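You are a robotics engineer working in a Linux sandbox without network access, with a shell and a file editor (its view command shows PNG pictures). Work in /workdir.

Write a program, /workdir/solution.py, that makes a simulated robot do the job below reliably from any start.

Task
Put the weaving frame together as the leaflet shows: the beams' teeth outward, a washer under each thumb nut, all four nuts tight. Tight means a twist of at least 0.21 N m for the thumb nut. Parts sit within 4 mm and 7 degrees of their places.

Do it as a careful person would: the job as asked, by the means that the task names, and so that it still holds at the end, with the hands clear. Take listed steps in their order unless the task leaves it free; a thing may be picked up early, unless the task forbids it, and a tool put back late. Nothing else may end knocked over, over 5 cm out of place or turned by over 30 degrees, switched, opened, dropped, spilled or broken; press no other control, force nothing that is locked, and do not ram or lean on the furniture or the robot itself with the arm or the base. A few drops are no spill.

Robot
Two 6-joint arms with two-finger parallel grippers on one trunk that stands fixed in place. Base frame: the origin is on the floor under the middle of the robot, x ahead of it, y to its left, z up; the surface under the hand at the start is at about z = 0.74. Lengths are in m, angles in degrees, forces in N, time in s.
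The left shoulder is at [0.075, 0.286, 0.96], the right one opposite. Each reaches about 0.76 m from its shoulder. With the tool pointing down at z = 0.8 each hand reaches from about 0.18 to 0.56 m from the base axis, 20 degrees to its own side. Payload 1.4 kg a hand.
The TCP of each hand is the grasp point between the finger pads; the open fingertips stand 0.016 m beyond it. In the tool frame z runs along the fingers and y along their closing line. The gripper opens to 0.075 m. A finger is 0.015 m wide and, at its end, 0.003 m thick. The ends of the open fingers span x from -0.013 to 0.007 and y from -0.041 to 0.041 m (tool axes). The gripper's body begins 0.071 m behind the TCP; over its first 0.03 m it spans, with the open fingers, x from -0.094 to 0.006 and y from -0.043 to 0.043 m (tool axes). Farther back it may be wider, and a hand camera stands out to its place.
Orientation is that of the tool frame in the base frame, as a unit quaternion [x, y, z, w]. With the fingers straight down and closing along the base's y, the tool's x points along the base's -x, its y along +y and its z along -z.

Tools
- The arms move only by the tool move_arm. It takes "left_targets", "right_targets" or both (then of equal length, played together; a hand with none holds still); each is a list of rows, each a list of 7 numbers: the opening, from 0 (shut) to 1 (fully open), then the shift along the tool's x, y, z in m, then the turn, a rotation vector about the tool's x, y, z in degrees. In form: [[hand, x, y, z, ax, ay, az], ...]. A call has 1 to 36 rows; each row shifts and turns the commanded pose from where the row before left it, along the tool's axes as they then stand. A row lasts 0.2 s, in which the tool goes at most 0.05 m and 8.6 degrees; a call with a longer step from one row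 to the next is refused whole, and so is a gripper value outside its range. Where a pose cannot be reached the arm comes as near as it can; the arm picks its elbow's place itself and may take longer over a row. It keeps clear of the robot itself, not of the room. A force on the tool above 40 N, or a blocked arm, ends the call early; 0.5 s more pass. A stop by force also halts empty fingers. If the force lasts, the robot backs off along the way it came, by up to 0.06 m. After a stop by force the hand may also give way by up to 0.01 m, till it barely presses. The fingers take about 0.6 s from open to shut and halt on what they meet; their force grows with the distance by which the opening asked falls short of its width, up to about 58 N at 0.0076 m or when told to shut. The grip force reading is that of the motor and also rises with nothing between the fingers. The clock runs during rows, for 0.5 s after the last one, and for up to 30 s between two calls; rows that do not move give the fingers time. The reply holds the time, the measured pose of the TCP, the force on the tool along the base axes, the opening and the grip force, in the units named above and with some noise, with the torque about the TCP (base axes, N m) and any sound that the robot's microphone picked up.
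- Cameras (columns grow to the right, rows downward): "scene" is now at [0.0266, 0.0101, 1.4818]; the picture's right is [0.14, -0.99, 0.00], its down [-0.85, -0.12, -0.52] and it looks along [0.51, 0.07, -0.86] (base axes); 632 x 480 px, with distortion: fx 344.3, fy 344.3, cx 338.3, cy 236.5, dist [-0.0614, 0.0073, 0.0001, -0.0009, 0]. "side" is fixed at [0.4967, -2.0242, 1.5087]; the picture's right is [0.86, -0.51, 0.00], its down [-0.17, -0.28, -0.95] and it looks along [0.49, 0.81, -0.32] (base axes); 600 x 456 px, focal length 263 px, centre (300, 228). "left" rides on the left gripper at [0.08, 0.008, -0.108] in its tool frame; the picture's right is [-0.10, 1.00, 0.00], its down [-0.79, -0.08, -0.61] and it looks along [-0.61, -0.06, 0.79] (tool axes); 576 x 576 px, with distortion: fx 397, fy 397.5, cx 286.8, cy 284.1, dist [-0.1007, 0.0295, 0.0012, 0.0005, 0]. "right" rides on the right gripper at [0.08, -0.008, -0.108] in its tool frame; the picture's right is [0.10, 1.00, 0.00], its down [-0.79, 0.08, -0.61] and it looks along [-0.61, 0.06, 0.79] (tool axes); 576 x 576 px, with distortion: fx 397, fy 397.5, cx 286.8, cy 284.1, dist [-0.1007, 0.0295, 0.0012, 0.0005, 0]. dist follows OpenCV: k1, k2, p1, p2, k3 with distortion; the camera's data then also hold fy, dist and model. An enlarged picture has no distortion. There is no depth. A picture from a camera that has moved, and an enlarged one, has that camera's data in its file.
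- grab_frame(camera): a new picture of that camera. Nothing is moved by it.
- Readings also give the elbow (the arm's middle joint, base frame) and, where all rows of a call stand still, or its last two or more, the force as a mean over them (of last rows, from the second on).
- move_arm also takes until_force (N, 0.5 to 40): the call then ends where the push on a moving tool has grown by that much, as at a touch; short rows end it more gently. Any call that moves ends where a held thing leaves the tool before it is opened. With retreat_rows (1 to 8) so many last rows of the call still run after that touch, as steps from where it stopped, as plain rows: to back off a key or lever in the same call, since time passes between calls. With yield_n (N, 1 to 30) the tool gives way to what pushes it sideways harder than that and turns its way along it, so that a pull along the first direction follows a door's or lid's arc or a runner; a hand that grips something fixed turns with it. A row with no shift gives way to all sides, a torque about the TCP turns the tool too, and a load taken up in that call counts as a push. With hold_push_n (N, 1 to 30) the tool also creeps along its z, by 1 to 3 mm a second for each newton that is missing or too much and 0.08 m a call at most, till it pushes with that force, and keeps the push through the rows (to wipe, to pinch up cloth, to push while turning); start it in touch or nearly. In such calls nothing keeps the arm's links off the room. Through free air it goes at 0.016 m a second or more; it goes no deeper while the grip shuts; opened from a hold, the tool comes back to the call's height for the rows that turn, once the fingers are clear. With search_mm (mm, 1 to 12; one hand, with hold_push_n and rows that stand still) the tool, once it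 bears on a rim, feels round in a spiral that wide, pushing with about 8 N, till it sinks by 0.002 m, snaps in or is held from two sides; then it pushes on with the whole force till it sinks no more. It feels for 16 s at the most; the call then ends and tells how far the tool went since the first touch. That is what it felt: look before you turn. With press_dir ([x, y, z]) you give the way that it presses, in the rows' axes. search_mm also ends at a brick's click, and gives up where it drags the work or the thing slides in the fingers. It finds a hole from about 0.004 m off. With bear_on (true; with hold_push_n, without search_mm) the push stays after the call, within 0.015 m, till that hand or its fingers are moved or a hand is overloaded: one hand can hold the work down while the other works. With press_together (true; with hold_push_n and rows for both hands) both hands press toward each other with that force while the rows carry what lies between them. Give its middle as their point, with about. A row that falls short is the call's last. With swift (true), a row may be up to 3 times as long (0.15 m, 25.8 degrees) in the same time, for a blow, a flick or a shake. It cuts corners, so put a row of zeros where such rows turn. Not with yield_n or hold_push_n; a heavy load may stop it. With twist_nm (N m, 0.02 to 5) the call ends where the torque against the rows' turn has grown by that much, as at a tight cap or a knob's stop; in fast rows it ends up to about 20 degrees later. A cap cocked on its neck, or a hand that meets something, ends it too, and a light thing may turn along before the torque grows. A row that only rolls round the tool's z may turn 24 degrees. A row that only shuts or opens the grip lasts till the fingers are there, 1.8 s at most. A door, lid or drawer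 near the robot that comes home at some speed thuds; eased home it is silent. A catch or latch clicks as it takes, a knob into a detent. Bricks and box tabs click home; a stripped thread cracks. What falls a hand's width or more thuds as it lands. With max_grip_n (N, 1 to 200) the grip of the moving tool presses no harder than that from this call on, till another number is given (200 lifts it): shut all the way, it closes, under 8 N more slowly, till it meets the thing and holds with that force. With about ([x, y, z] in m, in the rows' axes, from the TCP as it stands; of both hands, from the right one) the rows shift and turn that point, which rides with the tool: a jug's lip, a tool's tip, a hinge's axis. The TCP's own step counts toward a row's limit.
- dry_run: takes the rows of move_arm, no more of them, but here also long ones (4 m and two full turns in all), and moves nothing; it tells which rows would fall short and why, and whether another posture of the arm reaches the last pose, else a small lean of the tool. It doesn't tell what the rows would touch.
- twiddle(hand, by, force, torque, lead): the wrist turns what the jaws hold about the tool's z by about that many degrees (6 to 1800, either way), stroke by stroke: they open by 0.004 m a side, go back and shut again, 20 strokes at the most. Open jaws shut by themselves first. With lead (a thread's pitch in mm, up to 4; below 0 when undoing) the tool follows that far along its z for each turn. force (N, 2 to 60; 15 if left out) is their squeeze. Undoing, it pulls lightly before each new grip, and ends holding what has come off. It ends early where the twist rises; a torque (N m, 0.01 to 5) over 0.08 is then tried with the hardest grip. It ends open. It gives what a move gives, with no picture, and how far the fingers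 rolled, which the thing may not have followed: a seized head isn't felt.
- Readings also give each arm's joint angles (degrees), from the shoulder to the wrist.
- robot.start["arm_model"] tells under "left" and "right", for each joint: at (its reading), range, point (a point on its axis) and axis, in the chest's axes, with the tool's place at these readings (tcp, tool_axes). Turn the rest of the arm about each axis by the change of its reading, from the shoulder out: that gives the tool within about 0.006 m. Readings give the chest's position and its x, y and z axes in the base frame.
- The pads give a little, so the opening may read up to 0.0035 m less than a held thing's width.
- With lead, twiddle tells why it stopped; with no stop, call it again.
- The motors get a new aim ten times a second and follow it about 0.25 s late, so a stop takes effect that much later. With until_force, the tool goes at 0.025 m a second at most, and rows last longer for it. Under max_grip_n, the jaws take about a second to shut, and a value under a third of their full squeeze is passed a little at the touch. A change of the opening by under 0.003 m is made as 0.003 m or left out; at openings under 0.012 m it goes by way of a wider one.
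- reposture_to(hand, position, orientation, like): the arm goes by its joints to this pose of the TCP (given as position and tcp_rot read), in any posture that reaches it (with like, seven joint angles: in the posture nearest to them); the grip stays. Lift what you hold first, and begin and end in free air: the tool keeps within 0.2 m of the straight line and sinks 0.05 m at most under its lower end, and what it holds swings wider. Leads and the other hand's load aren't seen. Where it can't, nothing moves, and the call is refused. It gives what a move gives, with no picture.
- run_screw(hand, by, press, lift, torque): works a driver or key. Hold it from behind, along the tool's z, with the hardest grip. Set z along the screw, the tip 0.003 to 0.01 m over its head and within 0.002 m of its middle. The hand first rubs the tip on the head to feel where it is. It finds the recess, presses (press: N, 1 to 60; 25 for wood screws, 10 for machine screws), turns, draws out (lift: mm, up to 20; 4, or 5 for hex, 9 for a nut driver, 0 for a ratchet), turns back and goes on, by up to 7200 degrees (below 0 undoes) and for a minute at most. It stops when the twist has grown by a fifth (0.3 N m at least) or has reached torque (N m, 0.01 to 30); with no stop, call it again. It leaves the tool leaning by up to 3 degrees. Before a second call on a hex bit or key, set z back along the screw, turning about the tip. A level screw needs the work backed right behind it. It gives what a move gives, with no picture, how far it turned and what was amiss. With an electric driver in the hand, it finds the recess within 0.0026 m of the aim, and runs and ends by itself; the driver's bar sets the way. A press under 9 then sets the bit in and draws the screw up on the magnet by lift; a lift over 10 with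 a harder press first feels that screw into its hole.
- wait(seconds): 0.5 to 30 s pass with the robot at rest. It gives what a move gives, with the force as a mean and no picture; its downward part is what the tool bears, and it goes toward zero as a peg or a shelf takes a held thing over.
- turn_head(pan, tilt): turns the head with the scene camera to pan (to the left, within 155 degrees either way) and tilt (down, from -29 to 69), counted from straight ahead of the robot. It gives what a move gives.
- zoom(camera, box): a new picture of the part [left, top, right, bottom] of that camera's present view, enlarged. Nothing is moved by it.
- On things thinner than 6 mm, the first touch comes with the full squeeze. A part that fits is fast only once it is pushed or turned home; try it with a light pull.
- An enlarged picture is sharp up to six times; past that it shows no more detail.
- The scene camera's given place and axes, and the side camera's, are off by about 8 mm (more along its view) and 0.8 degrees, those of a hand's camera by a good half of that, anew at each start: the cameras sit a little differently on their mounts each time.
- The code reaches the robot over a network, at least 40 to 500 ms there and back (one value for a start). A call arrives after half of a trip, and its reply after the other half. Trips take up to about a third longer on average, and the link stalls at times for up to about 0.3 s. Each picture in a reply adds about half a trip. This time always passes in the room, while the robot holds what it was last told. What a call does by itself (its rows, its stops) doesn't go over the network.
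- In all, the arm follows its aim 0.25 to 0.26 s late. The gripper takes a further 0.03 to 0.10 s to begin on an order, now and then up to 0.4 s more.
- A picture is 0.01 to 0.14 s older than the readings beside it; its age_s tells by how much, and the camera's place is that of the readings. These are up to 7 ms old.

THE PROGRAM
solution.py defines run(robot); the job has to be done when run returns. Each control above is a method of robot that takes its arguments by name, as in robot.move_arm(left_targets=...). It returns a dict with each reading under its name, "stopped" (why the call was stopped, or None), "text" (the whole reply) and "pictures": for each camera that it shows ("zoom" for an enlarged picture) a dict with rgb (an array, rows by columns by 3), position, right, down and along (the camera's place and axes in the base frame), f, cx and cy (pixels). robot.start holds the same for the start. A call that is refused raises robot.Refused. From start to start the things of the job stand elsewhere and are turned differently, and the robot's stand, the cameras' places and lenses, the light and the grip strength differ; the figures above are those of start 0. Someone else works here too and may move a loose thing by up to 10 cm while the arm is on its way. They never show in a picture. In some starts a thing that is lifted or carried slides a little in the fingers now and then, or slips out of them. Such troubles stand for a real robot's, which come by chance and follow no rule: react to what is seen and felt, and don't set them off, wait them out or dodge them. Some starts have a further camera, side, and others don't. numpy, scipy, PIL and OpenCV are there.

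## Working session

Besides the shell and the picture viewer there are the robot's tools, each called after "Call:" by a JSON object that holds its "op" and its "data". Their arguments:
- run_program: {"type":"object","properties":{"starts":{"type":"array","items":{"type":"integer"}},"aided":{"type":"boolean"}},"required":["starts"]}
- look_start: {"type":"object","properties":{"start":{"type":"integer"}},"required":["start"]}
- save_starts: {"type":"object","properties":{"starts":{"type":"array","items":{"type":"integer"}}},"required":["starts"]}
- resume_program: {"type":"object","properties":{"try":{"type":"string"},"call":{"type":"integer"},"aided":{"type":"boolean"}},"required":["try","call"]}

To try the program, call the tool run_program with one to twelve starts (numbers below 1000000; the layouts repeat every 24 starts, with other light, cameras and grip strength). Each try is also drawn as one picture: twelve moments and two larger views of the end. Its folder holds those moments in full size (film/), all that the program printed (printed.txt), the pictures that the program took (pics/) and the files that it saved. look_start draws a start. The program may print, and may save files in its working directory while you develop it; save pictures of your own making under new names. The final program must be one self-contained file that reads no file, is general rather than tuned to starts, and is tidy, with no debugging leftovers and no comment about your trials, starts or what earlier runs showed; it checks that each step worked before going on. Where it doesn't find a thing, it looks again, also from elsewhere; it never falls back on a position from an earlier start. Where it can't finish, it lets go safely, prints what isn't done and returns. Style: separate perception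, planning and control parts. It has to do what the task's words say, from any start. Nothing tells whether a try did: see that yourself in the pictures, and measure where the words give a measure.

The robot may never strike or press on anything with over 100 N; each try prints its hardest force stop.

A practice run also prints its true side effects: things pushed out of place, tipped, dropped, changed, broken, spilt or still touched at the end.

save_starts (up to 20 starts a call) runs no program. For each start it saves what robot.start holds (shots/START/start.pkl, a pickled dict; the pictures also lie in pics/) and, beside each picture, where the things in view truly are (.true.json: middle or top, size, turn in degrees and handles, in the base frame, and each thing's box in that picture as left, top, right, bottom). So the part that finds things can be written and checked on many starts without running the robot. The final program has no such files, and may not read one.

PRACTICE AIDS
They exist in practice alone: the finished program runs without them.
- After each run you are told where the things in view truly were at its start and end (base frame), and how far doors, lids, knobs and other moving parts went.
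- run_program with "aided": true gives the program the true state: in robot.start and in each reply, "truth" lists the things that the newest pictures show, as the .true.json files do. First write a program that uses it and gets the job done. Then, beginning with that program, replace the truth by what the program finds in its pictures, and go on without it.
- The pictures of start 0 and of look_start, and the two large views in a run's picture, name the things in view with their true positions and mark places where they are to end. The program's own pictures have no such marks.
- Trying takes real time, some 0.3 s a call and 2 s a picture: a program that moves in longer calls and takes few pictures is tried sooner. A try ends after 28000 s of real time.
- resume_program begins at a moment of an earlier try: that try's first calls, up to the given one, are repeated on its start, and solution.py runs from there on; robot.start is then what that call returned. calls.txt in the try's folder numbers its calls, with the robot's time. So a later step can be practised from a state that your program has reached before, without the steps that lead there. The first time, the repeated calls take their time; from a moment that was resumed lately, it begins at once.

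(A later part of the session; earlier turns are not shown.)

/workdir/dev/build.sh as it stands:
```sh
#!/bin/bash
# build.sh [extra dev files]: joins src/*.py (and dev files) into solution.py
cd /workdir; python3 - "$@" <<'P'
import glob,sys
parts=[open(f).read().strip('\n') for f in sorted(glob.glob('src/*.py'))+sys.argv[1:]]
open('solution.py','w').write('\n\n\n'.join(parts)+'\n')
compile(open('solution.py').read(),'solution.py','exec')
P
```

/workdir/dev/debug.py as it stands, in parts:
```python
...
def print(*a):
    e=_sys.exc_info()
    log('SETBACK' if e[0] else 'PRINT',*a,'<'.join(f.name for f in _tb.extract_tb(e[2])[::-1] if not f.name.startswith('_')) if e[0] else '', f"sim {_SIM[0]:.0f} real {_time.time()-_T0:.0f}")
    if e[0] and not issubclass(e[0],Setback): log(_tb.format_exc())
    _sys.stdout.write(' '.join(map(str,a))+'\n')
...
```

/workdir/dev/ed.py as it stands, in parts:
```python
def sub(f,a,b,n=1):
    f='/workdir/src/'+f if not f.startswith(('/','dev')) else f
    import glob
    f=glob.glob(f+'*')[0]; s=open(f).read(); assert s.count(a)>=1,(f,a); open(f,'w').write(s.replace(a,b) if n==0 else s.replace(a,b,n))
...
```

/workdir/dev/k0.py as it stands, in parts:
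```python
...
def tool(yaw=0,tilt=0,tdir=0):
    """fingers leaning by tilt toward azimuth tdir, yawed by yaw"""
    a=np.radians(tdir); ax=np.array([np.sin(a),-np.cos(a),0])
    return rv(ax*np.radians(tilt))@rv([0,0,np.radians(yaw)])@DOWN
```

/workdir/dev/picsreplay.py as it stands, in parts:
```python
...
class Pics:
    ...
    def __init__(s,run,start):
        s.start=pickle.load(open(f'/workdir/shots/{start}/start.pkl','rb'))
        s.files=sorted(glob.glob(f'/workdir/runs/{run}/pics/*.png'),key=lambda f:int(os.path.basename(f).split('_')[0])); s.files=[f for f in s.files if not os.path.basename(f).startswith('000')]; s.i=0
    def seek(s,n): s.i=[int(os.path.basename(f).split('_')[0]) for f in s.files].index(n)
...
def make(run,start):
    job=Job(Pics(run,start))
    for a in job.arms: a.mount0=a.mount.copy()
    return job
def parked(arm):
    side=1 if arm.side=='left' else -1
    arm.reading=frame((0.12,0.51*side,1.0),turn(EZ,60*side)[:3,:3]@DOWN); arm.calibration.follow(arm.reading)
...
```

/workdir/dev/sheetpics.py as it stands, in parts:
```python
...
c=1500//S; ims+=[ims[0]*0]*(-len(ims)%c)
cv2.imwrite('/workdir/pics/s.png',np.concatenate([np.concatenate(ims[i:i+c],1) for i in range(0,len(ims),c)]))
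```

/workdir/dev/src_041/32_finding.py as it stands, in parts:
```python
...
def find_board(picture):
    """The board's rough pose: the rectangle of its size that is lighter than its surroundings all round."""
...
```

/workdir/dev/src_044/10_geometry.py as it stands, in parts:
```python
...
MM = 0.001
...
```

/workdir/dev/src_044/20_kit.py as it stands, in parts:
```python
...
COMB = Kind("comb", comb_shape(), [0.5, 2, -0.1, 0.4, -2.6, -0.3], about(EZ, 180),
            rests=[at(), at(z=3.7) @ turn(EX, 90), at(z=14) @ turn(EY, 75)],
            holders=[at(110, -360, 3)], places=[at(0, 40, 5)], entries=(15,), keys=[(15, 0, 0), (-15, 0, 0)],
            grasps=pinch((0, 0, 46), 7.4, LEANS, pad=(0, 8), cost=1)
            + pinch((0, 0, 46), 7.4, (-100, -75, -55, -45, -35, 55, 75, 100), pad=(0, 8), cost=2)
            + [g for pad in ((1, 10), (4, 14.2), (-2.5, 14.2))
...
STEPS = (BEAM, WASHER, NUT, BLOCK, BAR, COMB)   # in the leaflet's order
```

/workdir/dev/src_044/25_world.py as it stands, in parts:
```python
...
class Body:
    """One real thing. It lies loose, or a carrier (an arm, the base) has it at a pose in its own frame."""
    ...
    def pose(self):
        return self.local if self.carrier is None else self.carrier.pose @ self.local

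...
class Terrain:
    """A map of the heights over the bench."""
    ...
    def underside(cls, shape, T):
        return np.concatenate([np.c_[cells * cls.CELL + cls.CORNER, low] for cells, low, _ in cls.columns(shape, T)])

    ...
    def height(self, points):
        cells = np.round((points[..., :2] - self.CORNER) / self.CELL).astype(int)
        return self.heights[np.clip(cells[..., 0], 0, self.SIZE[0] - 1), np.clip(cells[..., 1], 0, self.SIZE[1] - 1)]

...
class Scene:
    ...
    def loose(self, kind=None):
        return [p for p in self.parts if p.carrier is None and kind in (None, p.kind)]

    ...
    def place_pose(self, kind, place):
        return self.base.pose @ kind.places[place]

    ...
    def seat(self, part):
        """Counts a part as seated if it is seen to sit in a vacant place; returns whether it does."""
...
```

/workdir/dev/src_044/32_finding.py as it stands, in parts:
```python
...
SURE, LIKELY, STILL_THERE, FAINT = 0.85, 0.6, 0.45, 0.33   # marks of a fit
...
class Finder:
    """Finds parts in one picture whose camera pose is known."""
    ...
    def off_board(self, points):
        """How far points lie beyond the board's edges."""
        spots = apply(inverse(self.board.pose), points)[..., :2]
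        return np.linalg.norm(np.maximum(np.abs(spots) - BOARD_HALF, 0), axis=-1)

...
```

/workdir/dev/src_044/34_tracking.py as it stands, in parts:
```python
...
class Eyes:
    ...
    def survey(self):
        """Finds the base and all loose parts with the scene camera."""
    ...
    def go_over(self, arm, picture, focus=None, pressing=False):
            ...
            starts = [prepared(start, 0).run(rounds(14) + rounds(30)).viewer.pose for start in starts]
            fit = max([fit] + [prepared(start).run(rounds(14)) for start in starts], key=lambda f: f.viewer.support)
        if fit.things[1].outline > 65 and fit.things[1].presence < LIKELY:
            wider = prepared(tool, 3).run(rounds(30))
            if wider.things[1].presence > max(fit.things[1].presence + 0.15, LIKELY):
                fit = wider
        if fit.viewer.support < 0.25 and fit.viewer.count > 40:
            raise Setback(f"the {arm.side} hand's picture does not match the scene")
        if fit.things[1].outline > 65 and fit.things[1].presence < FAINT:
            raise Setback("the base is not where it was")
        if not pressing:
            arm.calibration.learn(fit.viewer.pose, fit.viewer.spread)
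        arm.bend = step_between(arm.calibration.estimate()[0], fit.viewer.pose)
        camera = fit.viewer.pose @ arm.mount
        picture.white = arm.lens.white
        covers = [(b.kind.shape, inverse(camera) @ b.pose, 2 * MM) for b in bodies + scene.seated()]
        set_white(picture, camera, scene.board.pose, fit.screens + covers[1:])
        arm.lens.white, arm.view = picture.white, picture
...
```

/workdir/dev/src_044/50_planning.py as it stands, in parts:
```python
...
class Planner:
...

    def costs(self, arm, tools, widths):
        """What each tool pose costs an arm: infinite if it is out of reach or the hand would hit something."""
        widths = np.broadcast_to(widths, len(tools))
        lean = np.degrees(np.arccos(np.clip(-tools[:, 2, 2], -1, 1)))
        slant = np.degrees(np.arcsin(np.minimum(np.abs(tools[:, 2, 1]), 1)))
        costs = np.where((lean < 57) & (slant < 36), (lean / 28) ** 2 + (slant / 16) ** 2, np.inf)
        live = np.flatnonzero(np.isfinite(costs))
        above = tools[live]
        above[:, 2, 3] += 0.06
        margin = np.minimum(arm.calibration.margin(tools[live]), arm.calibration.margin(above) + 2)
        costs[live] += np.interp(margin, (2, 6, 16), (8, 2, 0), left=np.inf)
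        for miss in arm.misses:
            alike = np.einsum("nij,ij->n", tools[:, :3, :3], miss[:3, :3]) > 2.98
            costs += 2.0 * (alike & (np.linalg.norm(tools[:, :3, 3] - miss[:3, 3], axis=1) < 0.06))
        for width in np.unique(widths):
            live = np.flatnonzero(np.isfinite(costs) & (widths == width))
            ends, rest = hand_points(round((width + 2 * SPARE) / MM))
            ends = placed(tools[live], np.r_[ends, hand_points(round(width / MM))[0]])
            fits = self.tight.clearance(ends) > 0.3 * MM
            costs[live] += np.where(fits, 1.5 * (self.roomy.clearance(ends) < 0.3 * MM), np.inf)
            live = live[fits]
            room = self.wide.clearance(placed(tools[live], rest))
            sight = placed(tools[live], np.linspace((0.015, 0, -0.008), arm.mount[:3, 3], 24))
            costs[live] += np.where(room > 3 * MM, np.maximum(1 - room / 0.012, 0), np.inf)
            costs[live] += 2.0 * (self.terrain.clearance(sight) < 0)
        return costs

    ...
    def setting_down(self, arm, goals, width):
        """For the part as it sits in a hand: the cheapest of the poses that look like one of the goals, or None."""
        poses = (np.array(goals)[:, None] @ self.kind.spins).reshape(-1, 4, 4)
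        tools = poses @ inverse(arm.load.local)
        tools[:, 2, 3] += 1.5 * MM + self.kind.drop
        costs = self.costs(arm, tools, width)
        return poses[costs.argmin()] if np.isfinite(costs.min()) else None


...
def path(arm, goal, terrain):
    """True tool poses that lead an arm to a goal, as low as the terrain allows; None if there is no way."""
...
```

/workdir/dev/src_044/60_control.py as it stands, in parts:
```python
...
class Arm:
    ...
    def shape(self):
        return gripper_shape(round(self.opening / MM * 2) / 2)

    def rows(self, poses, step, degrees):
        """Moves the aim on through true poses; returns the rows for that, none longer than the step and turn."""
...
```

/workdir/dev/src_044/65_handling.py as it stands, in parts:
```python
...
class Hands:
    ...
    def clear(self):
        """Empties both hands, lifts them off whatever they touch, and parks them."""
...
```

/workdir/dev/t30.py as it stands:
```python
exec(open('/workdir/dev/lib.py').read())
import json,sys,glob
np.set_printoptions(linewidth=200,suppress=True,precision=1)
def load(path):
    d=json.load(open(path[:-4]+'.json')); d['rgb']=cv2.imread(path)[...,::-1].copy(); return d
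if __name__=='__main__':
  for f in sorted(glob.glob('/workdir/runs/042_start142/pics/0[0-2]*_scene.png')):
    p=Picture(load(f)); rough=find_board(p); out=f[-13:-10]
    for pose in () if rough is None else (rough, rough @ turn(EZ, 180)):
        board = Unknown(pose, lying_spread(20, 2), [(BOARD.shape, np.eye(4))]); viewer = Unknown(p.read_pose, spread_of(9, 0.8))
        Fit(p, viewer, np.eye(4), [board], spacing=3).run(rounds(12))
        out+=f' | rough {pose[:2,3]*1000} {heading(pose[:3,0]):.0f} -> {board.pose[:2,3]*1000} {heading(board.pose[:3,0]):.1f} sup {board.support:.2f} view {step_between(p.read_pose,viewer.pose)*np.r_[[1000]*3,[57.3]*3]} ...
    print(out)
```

```bash
cd /workdir; cat dev/ed.py; cat dev/t35.py; cat dev/t36.py; sed -n 36,130p src/32_finding.py; cat src/25_world.py | sed -n 60,141p
```

```text
def sub(f,a,b,n=1):
    f='/workdir/src/'+f if not f.startswith(('/','dev')) else f
    import glob
    f=glob.glob(f+'*')[0]; s=open(f).read(); assert s.count(a)>=1,(f,a); open(f,'w').write(s.replace(a,b) if n==0 else s.replace(a,b,n))
def cut(f,a,b,new):
    """replaces from a up to (not including) b; b=None: to the end"""
    import glob
    f=glob.glob('/workdir/src/'+f+'*' if not f.startswith(('/','dev')) else f)[0]; s=open(f).read(); i=s.index(a); j=len(s) if b is None else s.index(b,i+1); open(f,'w').write(s[:i]+new+s[j:])
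exec(open('/workdir/dev/picsreplay.py').read())
job=make('042_start142',142); r=job.robot; e=job.eyes; sc=job.scene
for a in job.arms: parked(a)
r.seek(22); e.find_board(); e.survey()
_j=Finder.judge
def j2(s,kind,pose,level,lee):
    m,b=_j(s,kind,pose,level,lee)
    if kind is BEAM and len(sys.argv)>1 and m>0.45: print('  judge',b.middle*1000,f'{heading(b.pose[:3,0]):.0f}',level,f'{m:.2f}',len(s.scenery))
    return m,b
Finder.judge=j2
for n in (84,127,168):
    r.seek(n); t=time.time(); e.survey(); print(n,f'{time.time()-t:.0f}s',[((p.middle*1000).round().tolist(),p.level) for p in sc.loose(BEAM)],len(sc.parts))
    if len(sys.argv)>1: break
exec(open('/workdir/dev/picsreplay.py').read())
n=lambda f:int(os.path.basename(f).split('_')[0])
fs=[f'/workdir/runs/042_start142/pics/{k}_scene.png' for k in ('006','008','010','012')]
for d in sorted(glob.glob('/workdir/runs/03[4-9]_*')+glob.glob('/workdir/runs/04[0-2]_*')):
    s=sorted([f for f in glob.glob(d+'/pics/*_scene.png') if n(f)>0],key=n)
    if s: fs.append(s[0])
class R:
    def turn_head(s,**k): pass
    def grab_frame(s,**k):
        if s.f is None: raise Setback('x')
        f,s.f=s.f,None; return {'pictures':{'scene':load(f)}}
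_run=Fit.run; LAST=[]
def run2(s,sch): _run(s,sch); LAST.append(s); return s
Fit.run=run2
rows=[]
for f in fs:
    r=R(); r.f=f; sc=Scene(); LAST.clear(); t=time.time()
    try: Eyes(r,sc).find_board()
    except Setback: print(f[14:],'FAILED',max([x.viewer.support for x in LAST],default=0)); continue
    p=sc.board.pose[:2,3]*1000; off=(p-(410,20)+25)%50-25
    best=max(x.viewer.support for x in LAST); wrong=max([x.viewer.support for x in LAST if gap(x.things[0].pose,sc.board.pose)[0]>0.03],default=0); flip=max([x.viewer.support for x in LAST if gap(x.things[0].pose,sc.board.pose)[1]>90],default=0)
    rows.append((best,wrong,best-flip,np.abs(off).max(),abs(heading(sc.board.pose[:3,0])),time.time()-t))
    if '142' in f or best<0.5 or np.abs(off).max()>12: print(f[14:],p,f'{best:.2f} wrong {wrong:.2f} flip {flip:.2f}')
rows=np.array(rows); np.set_printoptions(precision=2); print(len(rows),'min',rows.min(0),'max',rows.max(0))

def set_white(picture, camera, board, scenery=()):
    """Takes the board's colour in this picture as its white, if enough of the board shows."""
    points = level_grid(board, 0.15, 0.41, 0.008).reshape(-1, 3)
    colours = picture.shows(camera, points[None])[0]
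    lit = np.flatnonzero((colours[:, 0] > 90) & (colours[:, 2] < colours[:, 1]))
    lit = lit[~hidden(apply(inverse(camera), points[lit]), scenery)]
    plain = lit[colours[lit].max(1) < 250]
    if len(plain) > 30:
        tint = np.median(colours[plain] / colours[plain, 1:2], 0)
        picture.white = tint * np.median(colours[lit, 2]) / tint[2]


def mark_of(part, kind, picture):
    """How well a fitted part agrees with the picture in edges and colour: about 1 if it is really there."""
    if part.count < 10 or not len(part.rim):
        return 0.0
    colour = picture.likeness(picture.colours(part.rim[None]), kind.colours).mean()
    return float(part.support * (0.6 + 0.8 * colour) / kind.contrast)


def bar_flanks(picture, T, screens, ends=False):
    """How much of the bar's colour shows just inside its outline and just outside: all round, or at its ends alone."""
    trace = Trace(picture, BAR.shape, T, screens + [(BAR.shape, T, -0.1 * MM)], 2)
    if not trace.outline.any():
        return np.zeros(2)
    sweep = picture.project(apply(T @ at(1), trace.local)) - trace.pixels
    weights = (np.abs((sweep * trace.normals).sum(1)) if ends else trace.weight)[trace.outline]
    colours = picture.colours(np.array([trace.beside(-2.5), trace.beside(3)]))
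    return picture.likeness(colours, BAR.colours) @ weights / (weights.sum() + 10 * ends)


def bar_slide(picture, T, screens, choices, ends=False):
    """The slide along its axis with which the bar's colour fills its outline clearly better: grooves mislead edges."""
    fillings = {x: bar_flanks(picture, T @ at(x), screens, ends) @ (1, -1) + 0.05 * (x == 0) for x in choices}
    best = max(fillings, key=fillings.get)
    return at(best if fillings[best] > 0.62 * ends else 0)


def attitudes(kind, any_tilt):
    """Rotations to try for a part: the ways it can lie, at all headings, or else all tilts."""
    if not any_tilt:
        step = min(15.0, math.degrees(5 * MM / kind.shape.radius))
        return [(turn(EZ, yaw) @ rest)[:3, :3] for rest in kind.rests for yaw in kind.headings(rest, step)]
    small = kind.shape.radius < 0.05
    tilts = np.arange(18, 91 if kind is WASHER else 180, 18) if small else (9, 18, 28)
    rolls = kind.headings(kind.rests[0], 30 if kind is NUT else 18 if small else 4)
    return [(turn((math.cos(a), math.sin(a), 0), tilt) @ turn(EZ, roll))[:3, :3] for tilt in tilts for roll in rolls
            for a in np.linspace(0, 2 * math.pi, 4 + int(16 * math.sin(math.radians(tilt))), endpoint=False)]


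class Finder:
    """Finds parts in one picture whose camera pose is known."""

    def __init__(self, picture, camera, board, screens=(), least=LIKELY):
        self.picture, self.camera, self.board, self.screens = picture, camera, board, list(screens)
        self.least = least   # the lowest mark that counts as a find
        self.back = inverse(camera)
        ahead = picture.meets(camera, np.array([picture.width, picture.height]) / 2, BOARD_TOP)[0]
        scale = picture.focal[0] / apply(self.back, ahead)[2]
        self.relief = Relief(picture, max(1, int(round(1.3 * MM * scale))))
        self.cell = self.relief.step / scale
        self.scenery, self.grounds = [], []

    def find(self, kind, wanted, known, guesses, doubted=()):
        """Up to `wanted` more parts of a kind; guesses are tried first, as (pose, lies flat, bonus on its mark).

        A part has to show more clearly at a doubted spot.
        """
        known, candidates, found = list(known), [], []
        self.take_in(known)
        likeness = self.picture.likeness(self.relief.small, kind.colours)

        def accept(least):
            for mark, body in sorted(candidates, key=lambda item: -item[0]):
                mark -= 0.25 * any(np.linalg.norm(body.middle - spot) < kind.shape.radius / 2 for spot in doubted)
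                if mark > least and len(found) < wanted and not any(self.clash(body, other) for other in known + found):
                    found.append(body)
            self.take_in(known + found)

        for pose, level, bonus in guesses:
            mark, body = self.judge(kind, pose, level, 1.5)
            candidates += [(mark + bonus, body)] if level else [(mark - 0.1, body)] + self.settle(kind, body.pose)
        accept(SURE)
        for any_tilt in (False, True):
            tried = []
            while len(found) < wanted and len(tried) < wanted + (1 if any_tilt else 4):
                fresh = [seed for seed in self.seeds(kind, found + known)
                         if all(np.linalg.norm(seed - old) > 8 * self.relief.step for old in tried)]
                if not fresh:
                    break
                tried.append(fresh[0])
                candidates += self.search(kind, fresh[0], likeness, any_tilt)
                accept(SURE)
        if kind is BEAM and wanted - len(found) > 1:
            z = (normals @ T[:3, 3] - solid.planes[:, 3] - (cells * cls.CELL + cls.CORNER) @ normals[:, :2].T) / rise
            bottom, top = z[:, rise < 0].max(1), z[:, rise > 0].min(1)
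            yield cells[bottom < top], bottom[bottom < top], top[bottom < top]

    @classmethod
    def underside(cls, shape, T):
        return np.concatenate([np.c_[cells * cls.CELL + cls.CORNER, low] for cells, low, _ in cls.columns(shape, T)])

    def with_bodies(self, bodies):
        heights = self.heights.copy()
        for body in bodies:
            for cells, _, top in self.columns(body.kind.shape, body.pose):
                heights[tuple(cells.T)] = np.maximum(heights[tuple(cells.T)], top)
        return Terrain(heights)

    def grown(self, margin):
        """The map with everything wider by a margin, or narrower if that is negative."""
        size = 2 * int(round(abs(margin) / self.CELL)) + 1
        kernel = cv2.getStructuringElement(cv2.MORPH_ELLIPSE, (size, size))
        return Terrain((cv2.dilate if margin > 0 else cv2.erode)(self.heights, kernel))

    def height(self, points):
        cells = np.round((points[..., :2] - self.CORNER) / self.CELL).astype(int)
        return self.heights[np.clip(cells[..., 0], 0, self.SIZE[0] - 1), np.clip(cells[..., 1], 0, self.SIZE[1] - 1)]

    def clearance(self, points):
        """How far the lowest of some points (..., n, 3) stays above the map."""
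        return (points[..., 2] - self.height(points)).min(-1)


class Scene:
    """The board, the base and the parts as last seen, and what else stands on the bench."""

    def __init__(self):
        self.board = self.base = None
        self.parts = []
        self.surroundings = Terrain()
        self.doubted = []   # sightings that have come to nothing: (kind, middle)

    def loose(self, kind=None):
        return [p for p in self.parts if p.carrier is None and kind in (None, p.kind)]

    def seated(self, kind=None):
        return [p for p in self.parts if p.place is not None and kind in (None, p.kind)]

    def vacant(self, kind):
        return [i for i in range(len(kind.places)) if all(p.place != i for p in self.seated(kind))]

    def place_pose(self, kind, place):
        return self.base.pose @ kind.places[place]

    def missing(self, kind):
        return len(kind.places) - sum(part.kind is kind for part in self.parts)

    def doubt(self, part):
        self.doubted.append((part.kind, part.middle))

    def seat(self, part):
        """Counts a part as seated if it is seen to sit in a vacant place; returns whether it does."""
        kind = part.kind
        for place in self.vacant(kind):
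            sideways, heights, angle = offset_from(kind, part.pose, self.place_pose(kind, place))
            upright = angle < max(5, math.degrees(2.5 * MM / kind.shape.radius))
            if upright and sideways < 3.5 * MM and -6 * MM < heights.min() and heights.max() < kind.thread + 2.5 * MM:
                seen = inverse(self.base.pose) @ kind.nearest(part.pose, self.place_pose(kind, place))
                height = kind.places[place][2, 3] + np.clip(heights.max(), 0, kind.thread)
                flats = inverse(self.base.pose) @ part.pose if kind is NUT else seen
                part.carrier, part.local = self.base, at(*seen[:2, 3] / MM, height / MM, heading(flats[:3, 0]))
                part.place, part.level = place, False
                return True
        return False

    def terrain(self, without=()):
        bodies = [self.board, self.base] + self.loose() + self.seated()
        return self.surroundings.with_bodies([b for b in bodies if b is not None and b not in without])


def offset_from(kind, pose, goal):
    """How far a part is from a goal: its key points' largest distance sideways, their heights, its angle."""
    goal = kind.nearest(goal, pose)
    apart = apply(pose, kind.keys) - apply(goal, kind.keys)
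    return np.linalg.norm(apart[:, :2], axis=1).max(), apart[:, 2], gap(pose, goal)[1]
```

Call:
{"op": "save_starts", "data": {"starts": [153,160]}}

```text
shots/153: start.pkl, pics/000_scene.true.json, pics/000_right.true.json, pics/000_left.true.json, pics/000_side.true.json
shots/160: start.pkl, pics/000_scene.true.json, pics/000_right.true.json, pics/000_left.true.json, pics/000_side.true.json
```

```bash
cd /workdir; sed -n 130,268p src/32_finding.py; cat > dev/t41.py <<'E'
exec(open('/workdir/dev/picsreplay.py').read())
job=make('045_start153',153); r=job.robot; e=job.eyes; sc=job.scene
for a in job.arms: parked(a)
r.seek(5); e.find_board(); e.survey()
sc.parts=[]
for k in STEPS[:-1]:
    for i in range(len(k.places)):
        b=Body(k,sc.place_pose(k,i)); sc.parts.append(b); sc.seat(b)
_j=Finder.judge; L=[]
def j2(s,kind,pose,level,lee):
    m,b=_j(s,kind,pose,level,lee)
    if kind is COMB: L.append((m,b))
    return m,b
Finder.judge=j2
np.set_printoptions(precision=2,suppress=True)
for n in (759,772,818):
    sc.parts=[p for p in sc.parts if p.kind is not COMB]; L.clear()
    r.seek(n); t=time.time(); e.survey(); print(n,f'{time.time()-t:.0f}s',[((p.middle*1000).round(),p.level,p.pose[:3,1],p.pose[:3,2]) for p in sc.loose(COMB)],len(sc.parts))
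    for m,b in sorted(L,key=lambda x:-x[0])[:6]: print('   ',f'{m:.2f}',(b.middle*1000).round(),b.level,b.pose[:3,1],b.pose[:3,2])
E
OMP_NUM_THREADS=1 python3 dev/t41.py
```

```text
        if kind is BEAM and wanted - len(found) > 1:
            candidates += self.stacked(candidates, known)
        accept(self.least)
        return found

    def stacked(self, candidates, known):
        """For the best fits of parts that hide each other: the fits of each as lying on one of the others."""
        distinct, results = [], []
        for mark, body in sorted(candidates, key=lambda item: -item[0]):
            if mark > FAINT and not any(self.clash(body, other) for other in distinct):
                distinct.append(body)
        for lower, upper in itertools.permutations(distinct[:3], 2):
            self.take_in(known + [lower])
            results += self.settle(upper.kind, upper.pose)
        return results

    def find_frame(self, pieces, near):
        """The best fit of the base with what is seated on it, as (shape, pose in its frame), flat and near a pose."""
        def fitted(pose, doubt):
            whole = Unknown(pose, lying_spread(8, 4), pieces)
            Fit(self.picture, Unknown(self.camera), np.eye(4), [whole], self.screens).run(rounds(doubt))
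            return whole

        relief, shifts, rough = Relief(self.picture, 3 * self.relief.step), shifts_within(6), []
        for yaw, spot in itertools.product(range(-36, 37, 3), level_grid(np.eye(4), 0.12, 0.12, 0.04).reshape(-1, 3)):
            pose = shifted(near @ turn(EZ, yaw), spot)
            scores = relief.match([Trace(self.picture, shape, self.back @ pose @ local, [], 3 * relief.step)
                                   for shape, local in pieces if shape.radius > 0.1], shifts)
            middle = self.picture.project(apply(self.back, pose[None, :3, 3]))
            moved = self.picture.meets(self.camera, middle + shifts[scores.argmax()] * relief.step, pose[2, 3])
            rough.append((scores.max(), frame(moved[0], pose[:3, :3])))
        fits = [fitted(near, 6)] + [fitted(pose, 14) for _, pose in sorted(rough, key=lambda item: -item[0])[:8]]
        return max(fits, key=lambda whole: whole.presence)

    def take_in(self, bodies):
        """Takes note of the known bodies: they hide things, and things lie on them, or under those that lean."""
        self.scenery = self.screens + [(b.kind.shape, self.back @ b.pose, -0.1 * MM) for b in [self.board] + bodies]
        lying = [body for body in bodies if body.level or body.place is not None]
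        self.grounds = [Terrain().with_bodies([self.board] + some).grown(-Terrain.CELL) for some in (bodies, lying)]

    def clash(self, one, other):
        """Whether two bodies would be inside each other, or are one thing taken for two at different distances."""
        apart = one.middle - other.middle
        if one.kind is other.kind:
            aside = np.linalg.norm(np.cross(apart, unit(one.middle - self.camera[:3, 3])))
            return np.linalg.norm(apart) < 0.015 or aside < 0.008
        return other.kind.shape.distance(apply(inverse(other.pose), one.middle[None]))[0] < -5 * MM

    def off_board(self, points):
        """How far points lie beyond the board's edges."""
        spots = apply(inverse(self.board.pose), points)[..., :2]
        return np.linalg.norm(np.maximum(np.abs(spots) - BOARD_HALF, 0), axis=-1)

    def seeds(self, kind, bodies):
        """Pixels where the kind's colour gathers on or near the board, away from the known bodies."""
        likeness = self.picture.likeness(self.relief.small, kind.colours[:1])
        free = np.ones(likeness.shape, np.uint8)
        for body in bodies:
            for solid in body.kind.shape.solids:
                outline = self.picture.project(apply(self.back @ body.pose, solid.corners)) / self.relief.step
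                cv2.fillConvexPoly(free, cv2.convexHull(outline.astype(np.int32)), 0)
        radius = kind.shape.radius / self.cell
        mass = cv2.GaussianBlur(likeness * cv2.erode(free, np.ones((3, 3))), (0, 0), radius * 0.45)
        peaks = np.argwhere((mass == cv2.dilate(mass, np.ones((int(radius) | 1,) * 2))) & (mass > 0.06))
        if not len(peaks):
            return []
        pixels = (peaks[:, ::-1] + 0.5) * self.relief.step
        off = self.off_board(self.picture.meets(self.camera, pixels, BOARD_TOP + 0.01))
        rank = mass[tuple(peaks.T)] / (1 + (off / 0.04) ** 2)
        return [pixels[i] for i in np.argsort(-rank) if off[i] < 0.16]

    def search(self, kind, seed, likeness, any_tilt):
        """The best few fits of a part near a pixel, as (mark, body)."""
        span = kind.shape.radius * 0.6 / self.cell + 3
        shifts = shifts_within(span, 1 if span < 14 else 2)
        middle = self.picture.meets(self.camera, seed, BOARD_TOP + 0.012)[0]
        rough = []
        for R in attitudes(kind, any_tilt):
            pose = frame(middle - R @ kind.shape.centre, R)
            trace = Trace(self.picture, kind.shape, self.back @ pose, [], (3 + span / 12) * self.relief.step)
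            if trace.outline.sum() > 5:
                layers, weights = np.zeros(trace.outline.sum(), int), np.ones(trace.outline.sum())
                inner, outer = (self.relief.sums(likeness[None], layers, rim, weights, shifts)
                                for rim in (trace.beside(k * self.relief.step) for k in (-2, 3)))
                scores = self.relief.match([trace], shifts) + 0.25 * (inner - 0.5 * outer)
                moved = self.picture.meets(self.camera, seed + shifts[scores.argmax()] * self.relief.step, middle[2])
                rough.append((scores.max(), shifted(pose, moved[0] - middle)))
        rough.sort(key=lambda item: -item[0])
        fitted = [self.refine(kind, pose, spread_of(4, 9), []) for _, pose in rough[:12 if any_tilt else 5]]
        for _, part in fitted[:3] if kind is BAR else ():
            slide = bar_slide(self.picture, self.back @ part.pose, self.screens, range(-72, 73, 3))
            fitted.append(self.refine(kind, part.pose @ slide, spread_of(4, 9), []))
        fitted.sort(key=lambda item: -item[0])
        return [result for _, unknown in fitted[:2] for result in self.settle(kind, unknown.pose)]

    def refine(self, kind, pose, spread, scenery):
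        part = Unknown(pose, spread, [(kind.shape, np.eye(4))])
        Fit(self.picture, Unknown(self.camera), np.eye(4), [part], scenery, 3).run(rounds(6) * 2)
        T = self.back @ part.pose
        unhidden = part.count / max(Trace(self.picture, kind.shape, T, [], 3).weight.sum(), 1)
        pictured = self.picture.holds(self.picture.project(apply(T, kind.shape.corners))).mean()
        spill = bar_flanks(self.picture, T, self.screens)[1] if kind is BAR else 0.0
        return mark_of(part, kind, self.picture) * min(1.0, 0.6 + 0.6 * unhidden, 0.4 + pictured) * (1 - spill), part

    def judge(self, kind, pose, level, leeway_mm):
        spread = lying_spread(leeway_mm, 3) if level else spread_of(leeway_mm, 4)
        mark, part = self.refine(kind, pose, spread, self.scenery)
        body = Body(kind, part.pose, level)
        if not level:
            sight = unit(body.middle - self.camera[:3, 3]) * 6 * MM
            body.spread[:3, :3] += np.outer(sight, sight)
        return mark, body

    def settle(self, kind, pose):
        """A part's fits when it is slid along the line of sight until it rests on something."""
        axis = EZ if kind.axis is None else kind.axis
        ups = np.array([(rest @ spin)[2, :3] for rest in kind.rests for spin in kind.spins])
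        up = ups[(ups @ pose[2, :3]).argmax()]
        if kind.axis is not None and not axis @ EZ:
            up = unit(pose[2, :3] - axis * (pose[2, :3] @ axis))
        middle = apply(pose, kind.shape.centre)
        lean = angle_between(pose[:3, :3] @ up, EZ)
        tries = [(pose, False)] if lean > 2.5 else []
        if lean < 10:
            tries.append((turned_about(pose, middle, aligning(pose[:3, :3] @ up, EZ)), True))
        results = []
        for pose, level in tries:
            under = Terrain.underside(kind.shape, pose)
            under = under[np.argsort(under[:, 2])][::max(1, len(under) // 600)]
            slides = unit(middle - self.camera[:3, 3]) * np.arange(-70, 40, 0.5)[:, None] * MM
            rests = {}
            for gaps in (ground.clearance(under + slides[:, None]) for ground in self.grounds):
                touching = np.flatnonzero((gaps[:-1] > 0) & (gaps[1:] <= 0) & (gaps[:-1] < 2 * MM))
                rests.update({i: shifted(pose, slides[i] - EZ * gaps[i]) for i in touching[-2:]})
            for rest in rests.values():
                mark, body = self.judge(kind, rest, level, 1)
                unpropped = not level and self.off_board(body.middle) > kind.shape.radius
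                results.append((mark + 0.06 * level - 0.15 * unpropped, body))
        return results
759 8s [(array([ 403., -319.,  790.]), False, array([0.81, 0.55, 0.19]), array([ 0.26, -0.05, -0.96]))] 14
    0.85 [ 403. -319.  790.] False [0.81 0.55 0.19] [ 0.26 -0.05 -0.96]
    0.77 [ 402. -317.  773.] True [ 0.87  0.49 -0.  ] [ 0.48 -0.84  0.26]
    0.76 [ 402. -317.  773.] True [0.87 0.49 0.  ] [ 0.48 -0.84  0.26]
    0.60 [ 401. -315.  791.] False [-0.81 -0.56 -0.16] [ 0.53 -0.59 -0.61]
    0.04 [521.  97. 791.] True [ 0.03  1.   -0.  ] [0. 0. 1.]
    0.01 [ 616. -305.  789.] True [ 0.01  1.   -0.  ] [-0.  0.  1.]
772 8s [(array([ 403., -319.,  790.]), False, array([0.81, 0.55, 0.19]), array([ 0.26, -0.05, -0.96]))] 14
    0.84 [ 403. -319.  790.] False [0.81 0.55 0.19] [ 0.26 -0.05 -0.96]
    0.77 [ 402. -317.  773.] True [ 0.87  0.49 -0.  ] [ 0.48 -0.84  0.26]
    0.77 [ 402. -317.  773.] True [ 0.87  0.49 -0.  ] [ 0.48 -0.84  0.26]
    0.54 [ 402. -316.  789.] False [-0.81 -0.56 -0.2 ] [ 0.08  0.23 -0.97]
    0.04 [521.  97. 791.] True [ 0.03  1.   -0.  ] [0. 0. 1.]
    0.01 [ 616. -305.  789.] True [ 0.01  1.   -0.  ] [-0.  0.  1.]
818 8s [(array([ 402., -317.,  773.]), True, array([ 0.87,  0.49, -0.  ]), array([ 0.48, -0.84,  0.26]))] 14
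    0.81 [ 402. -317.  789.] False [0.81 0.55 0.19] [ 0.23 -0.01 -0.97]
    0.76 [ 402. -317.  773.] True [ 0.87  0.49 -0.  ] [ 0.48 -0.84  0.26]
    0.76 [ 402. -317.  773.] True [ 0.87  0.49 -0.  ] [ 0.48 -0.84  0.26]
    0.59 [ 401. -315.  791.] False [-0.81 -0.56 -0.17] [ 0.53 -0.59 -0.61]
    0.04 [521.  97. 791.] True [ 0.03  1.   -0.  ] [0. 0. 1.]
    0.01 [ 616. -305.  789.] True [ 0.01  1.   -0.  ] [-0.  0.  1.]
```

```bash
cd /workdir; python3 - <<'E'
exec(open('dev/ed.py').read())
sub('32','''                unpropped = not level and self.off_board(body.middle) > kind.shape.radius
                results.append((mark + 0.06 * level - 0.15 * unpropped, body))
        return results
''','''                results.append((mark + (0.06 if level else -self.unlikeliness(body)), body))
        return results

    def unlikeliness(self, body):
        """What speaks against a leaning part: nothing known to lean on, least of all away from the board."""
        if self.off_board(body.middle) > body.kind.shape.radius:
            return 0.15
        around = body.middle + (Terrain.underside(body.kind.shape, body.pose) - body.middle) * 1.3
        return 0.06 * (np.ptp(self.grounds[0].height(around)) < MM)
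''')
sub('34','''        if fit.things[1].outline > 65 and fit.things[1].presence < FAINT:
''','''        near = np.linalg.norm(scene.base.middle - tool[:3, 3]) < 0.25   # from afar, its outline is too fine to tell
        if near and fit.things[1].outline > 65 and fit.things[1].presence < FAINT:
''')
sub('50','''    def costs(self, arm, tools, widths):
''','''    def costs(self, arm, tools, widths, most_lean=57):
''')
sub('50','(lean < 57) & (slant < 36)','(lean < most_lean) & (slant < 36)')
sub('50','''        costs = self.costs(arm, tools, width)
        return poses''','''        costs = self.costs(arm, tools, width, most_lean=66)   # it never sits quite as it was planned
        return poses''')
E
awk 'length>120' src/*.py; diff -ru dev/src_044 src | grep '^[+-]'; OMP_NUM_THREADS=1 python3 dev/t41.py | grep -v '^  '
```

```text
--- dev/src_044/32_finding.py	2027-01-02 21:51:40.753178098 +0000
+++ src/32_finding.py	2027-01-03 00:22:59.255198107 +0000
-                unpropped = not level and self.off_board(body.middle) > kind.shape.radius
-                results.append((mark + 0.06 * level - 0.15 * unpropped, body))
+                results.append((mark + (0.06 if level else -self.unlikeliness(body)), body))
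+
+    def unlikeliness(self, body):
+        """What speaks against a leaning part: nothing known to lean on, least of all away from the board."""
+        if self.off_board(body.middle) > body.kind.shape.radius:
+            return 0.15
+        around = body.middle + (Terrain.underside(body.kind.shape, body.pose) - body.middle) * 1.3
+        return 0.06 * (np.ptp(self.grounds[0].height(around)) < MM)
--- dev/src_044/34_tracking.py	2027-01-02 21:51:40.753218228 +0000
+++ src/34_tracking.py	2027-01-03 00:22:59.255970907 +0000
-        if fit.things[1].outline > 65 and fit.things[1].presence < FAINT:
+        near = np.linalg.norm(scene.base.middle - tool[:3, 3]) < 0.25   # from afar, its outline is too fine to tell
+        if near and fit.things[1].outline > 65 and fit.things[1].presence < FAINT:
--- dev/src_044/50_planning.py	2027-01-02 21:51:40.753196188 +0000
+++ src/50_planning.py	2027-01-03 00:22:59.257642696 +0000
-    def costs(self, arm, tools, widths):
+    def costs(self, arm, tools, widths, most_lean=57):
-        costs = np.where((lean < 57) & (slant < 36), (lean / 28) ** 2 + (slant / 16) ** 2, np.inf)
+        costs = np.where((lean < most_lean) & (slant < 36), (lean / 28) ** 2 + (slant / 16) ** 2, np.inf)
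-        costs = self.costs(arm, tools, width)
+        costs = self.costs(arm, tools, width, most_lean=66)   # it never sits quite as it was planned
759 8s [(array([ 402., -317.,  773.]), True, array([ 0.87,  0.49, -0.  ]), array([ 0.48, -0.84,  0.26]))] 14
772 8s [(array([ 402., -317.,  773.]), True, array([ 0.87,  0.49, -0.  ]), array([ 0.48, -0.84,  0.26]))] 14
818 8s [(array([ 402., -317.,  773.]), True, array([ 0.87,  0.49, -0.  ]), array([ 0.48, -0.84,  0.26]))] 14
```

```bash
cd /workdir; ls runs/03[4-9]*/record.pkl runs/04*/record.pkl | wc -l; time timeout 575 dev/all14 > /tmp/after.txt; awk 'NF>4 || $2!=$3' /tmp/after.txt; wc -l /tmp/after.txt
```

```text
56
8_40 14 13 washer[ 547 -231  760]:MISSED 10s
8_41 14 13 block[571 -77 767]:7mm washer[545 -85 761]:MISSED 12s
8_64 14 13 washer[ 547 -231  760]:MISSED 9s
56 /tmp/after.txt
real	4m5.129s
user	7m5.647s
sys	0m5.516s
```

```bash
cd /workdir; cp src/32_finding.py /tmp/32_new.py; cp dev/src_044/32_finding.py src/32_finding.py; dev/all14 038_start40 038_start41 038_start64; cp /tmp/32_new.py src/32_finding.py; echo; dev/all14 038_start40 038_start41 038_start64; diff -q src/32_finding.py /tmp/32_new.py
cat > dev/t42.py <<'E'
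exec(open('/workdir/dev/picsreplay.py').read())
import json
for n in (600,620,639,676,694):
    j=json.load(open(f'/workdir/runs/045_start160/pics/{n}_right.json'))
    R=np.array([j['right'],j['down'],j['along']]).T; M=np.array([[.10,1,0],[-.79,.08,-.61],[-.61,.06,.79]]).T
    T=R@np.linalg.inv(M); p=np.array(j['position'])-T@[.08,-.008,-.108]
    print(n,'hand to base middle',np.linalg.norm(p-[.52,.02,.776]).round(3))
E
python3 dev/t42.py
```

```text
8_40 14 13 washer[ 547 -231  760]:MISSED 9s
8_41 14 13 block[571 -77 767]:7mm washer[545 -85 761]:MISSED 11s
8_64 14 13 washer[ 547 -231  760]:MISSED 9s

8_40 14 13 washer[ 547 -231  760]:MISSED 9s
8_41 14 13 block[571 -77 767]:7mm washer[545 -85 761]:MISSED 11s
8_64 14 13 washer[ 547 -231  760]:MISSED 9s
600 hand to base middle 0.373
620 hand to base middle 0.373
639 hand to base middle 0.373
676 hand to base middle 0.382
694 hand to base middle 0.373
```

```bash
cd /workdir; cat > dev/setbacks.py <<'E'
# setbacks.py RUN:SCENEPIC ... : a row each, the last hand pictures before that look-over and its scene picture
import cv2,numpy as np,glob,os,sys
n=lambda f:int(os.path.basename(f).split('_')[0]); S=250; rows=[]
for a in sys.argv[1:]:
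    run,k=a.split(':'); k=int(k)
    fs=[f for f in sorted(glob.glob(f'/workdir/runs/{run}/pics/*.png'),key=n) if n(f)<=k and 'zoom' not in f][-6:]
    ims=[]
    for f in fs:
        im=cv2.imread(f)
        if 'scene' in f: im=im[60:330,90:560]
        im=cv2.resize(im,(S*(2 if f==fs[-1] else 1)*(4 if f==fs[-1] else 5)//5,S),interpolation=cv2.INTER_AREA); cv2.putText(im,run[9:]+' '+os.path.basename(f)[:-4],(4,16),0,0.5,(0,255,255),2); ims.append(im)
    rows.append(np.concatenate(ims,1))
cv2.imwrite('/workdir/pics/s.png',np.concatenate(rows))
E
python3 dev/setbacks.py 045_start147:118 045_start148:101 045_start159:102 045_start159:807 045_start166:175 045_start167:385 045_start153:207
```

```text
(no output)
```

View /workdir/pics/s.png

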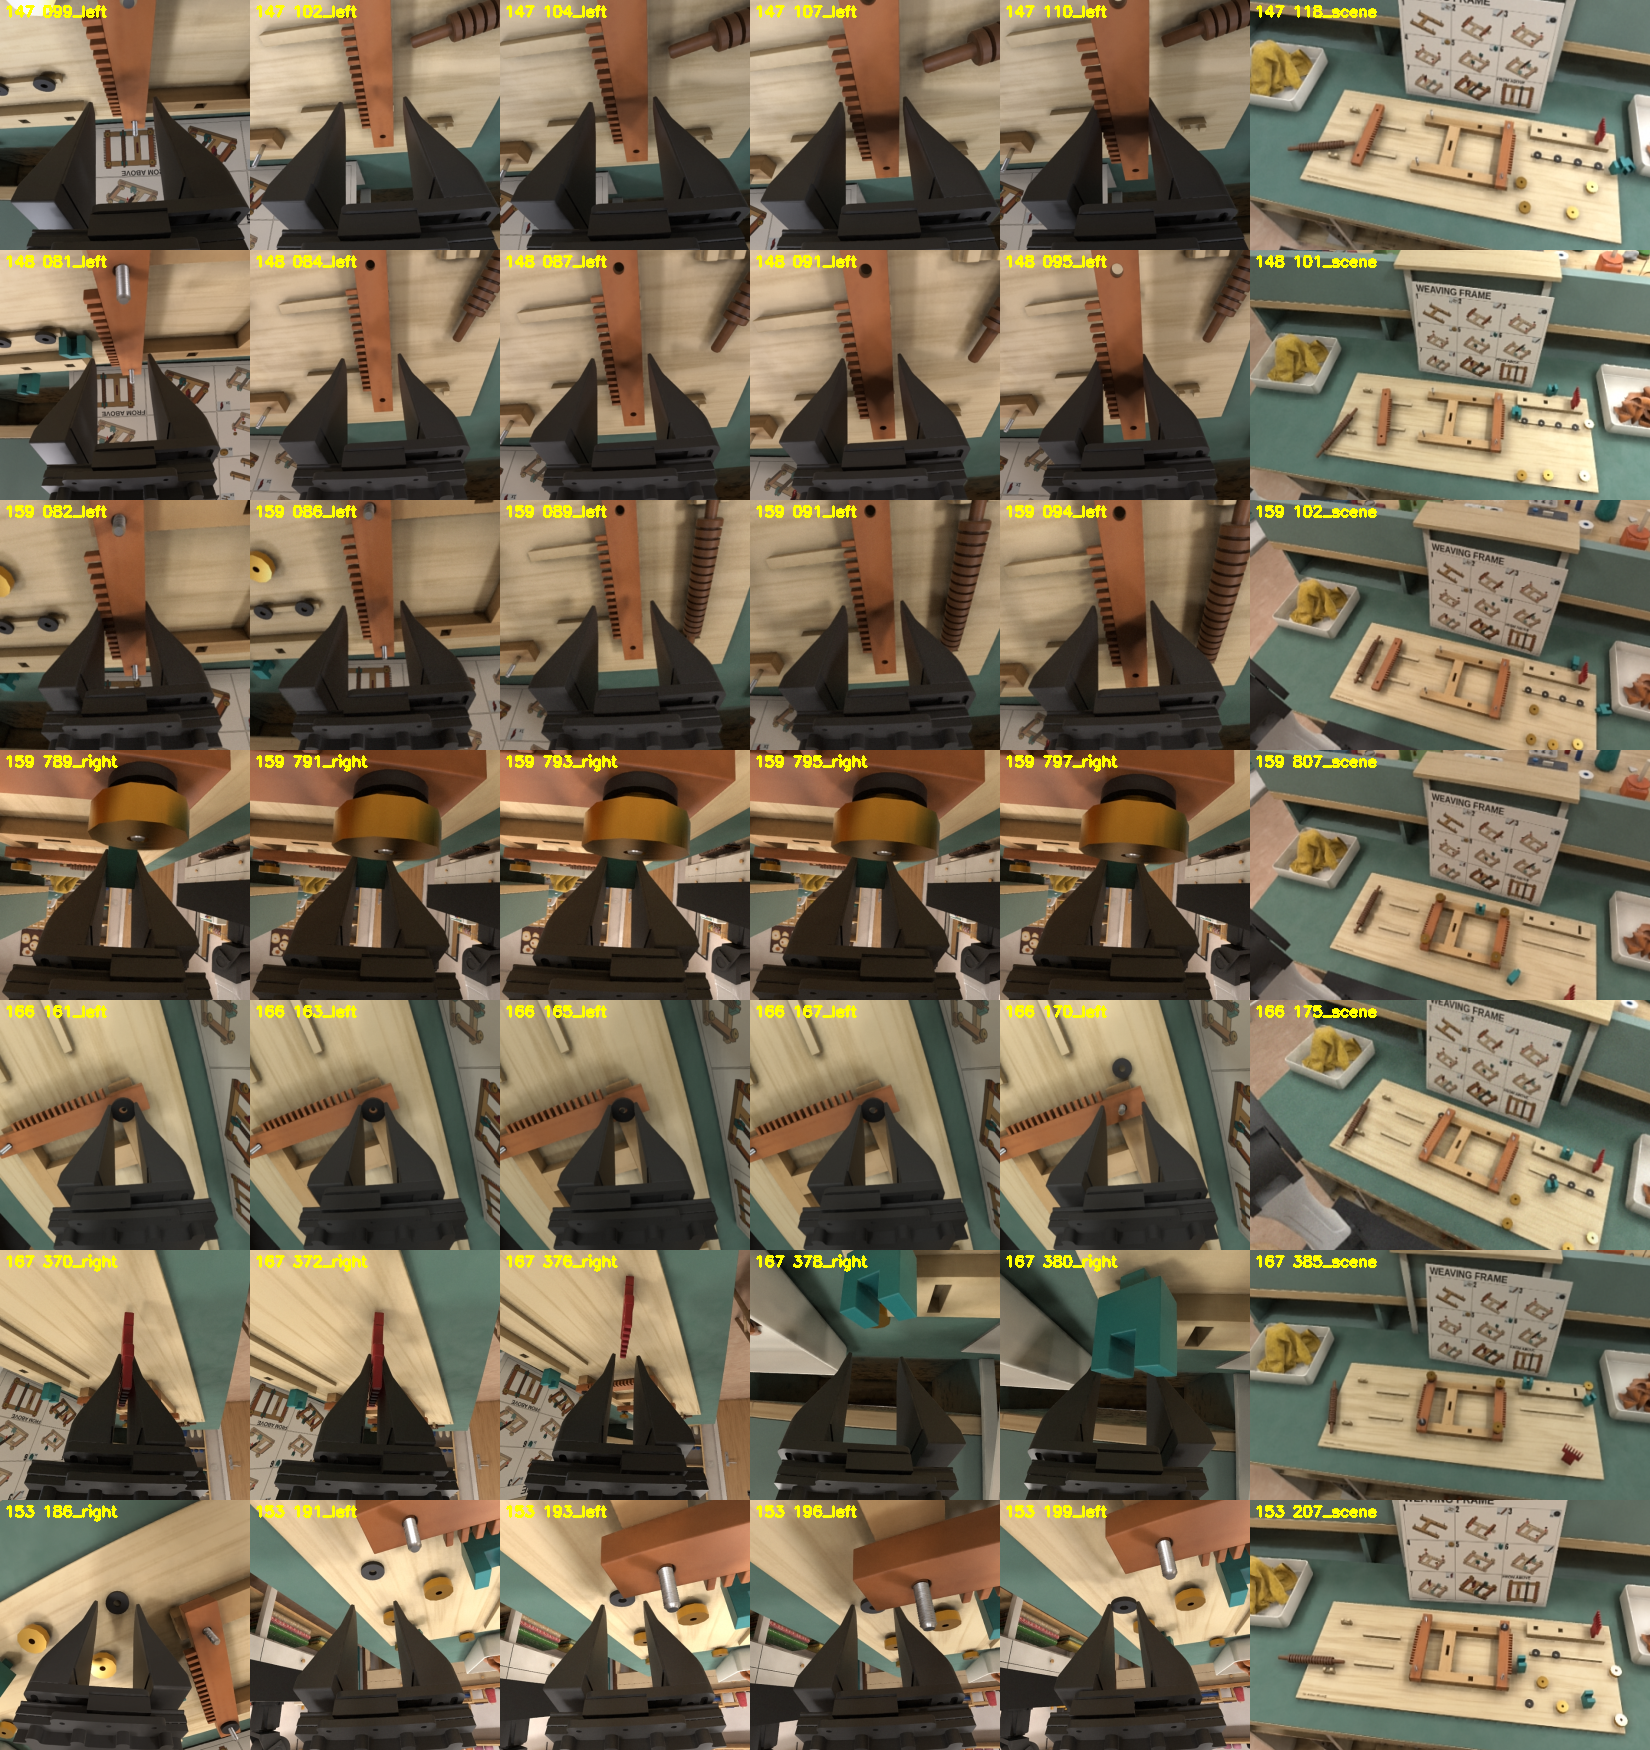

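```bash
cd /workdir; dev/build.sh; python3 -c "import solution; print('ok')"; awk 'length>120' solution.py; md5sum solution.py; cp solution.py dev/solution_clean_046.py; rm -rf dev/src_046; cp -r src dev/src_046; timeout 400 dev/all15 040_start105 040_start97 040_start63 040_start99; df -h . | tail -1
```

```text
ok
f0e70e6f8ce8051f60846c8d9f23d9a6  solution.py
0105 beL28>0(6) waR10>s(12) waR20>s(11) blL35>0(5) blR24>1(2) coR55>0(12)  18s
0_63 blR4>s(16) blR35>0(8) coR0>s(2) blR24>s(16) blR35>1(8) coL24>0(3)  26s
0_97 waR45>1(12) waR20>s(11) nuR0>s(6) blL35>0(3) blR35SLIDE[-9  0] blR20SLIDE[-2 -1] blR42>1(13) coR28>s(11) coL12>0(0)  21s
0_99 waR0>s(12) waR10>s(10) blR0>s(10) blL35>0(4) blR20SLIDE[-6 -2] blR45>s(12) blL0>1(0) coR28>s(12) coL12>0(1)  21s
/dev/vda        252G   44G   38G  54% /
```

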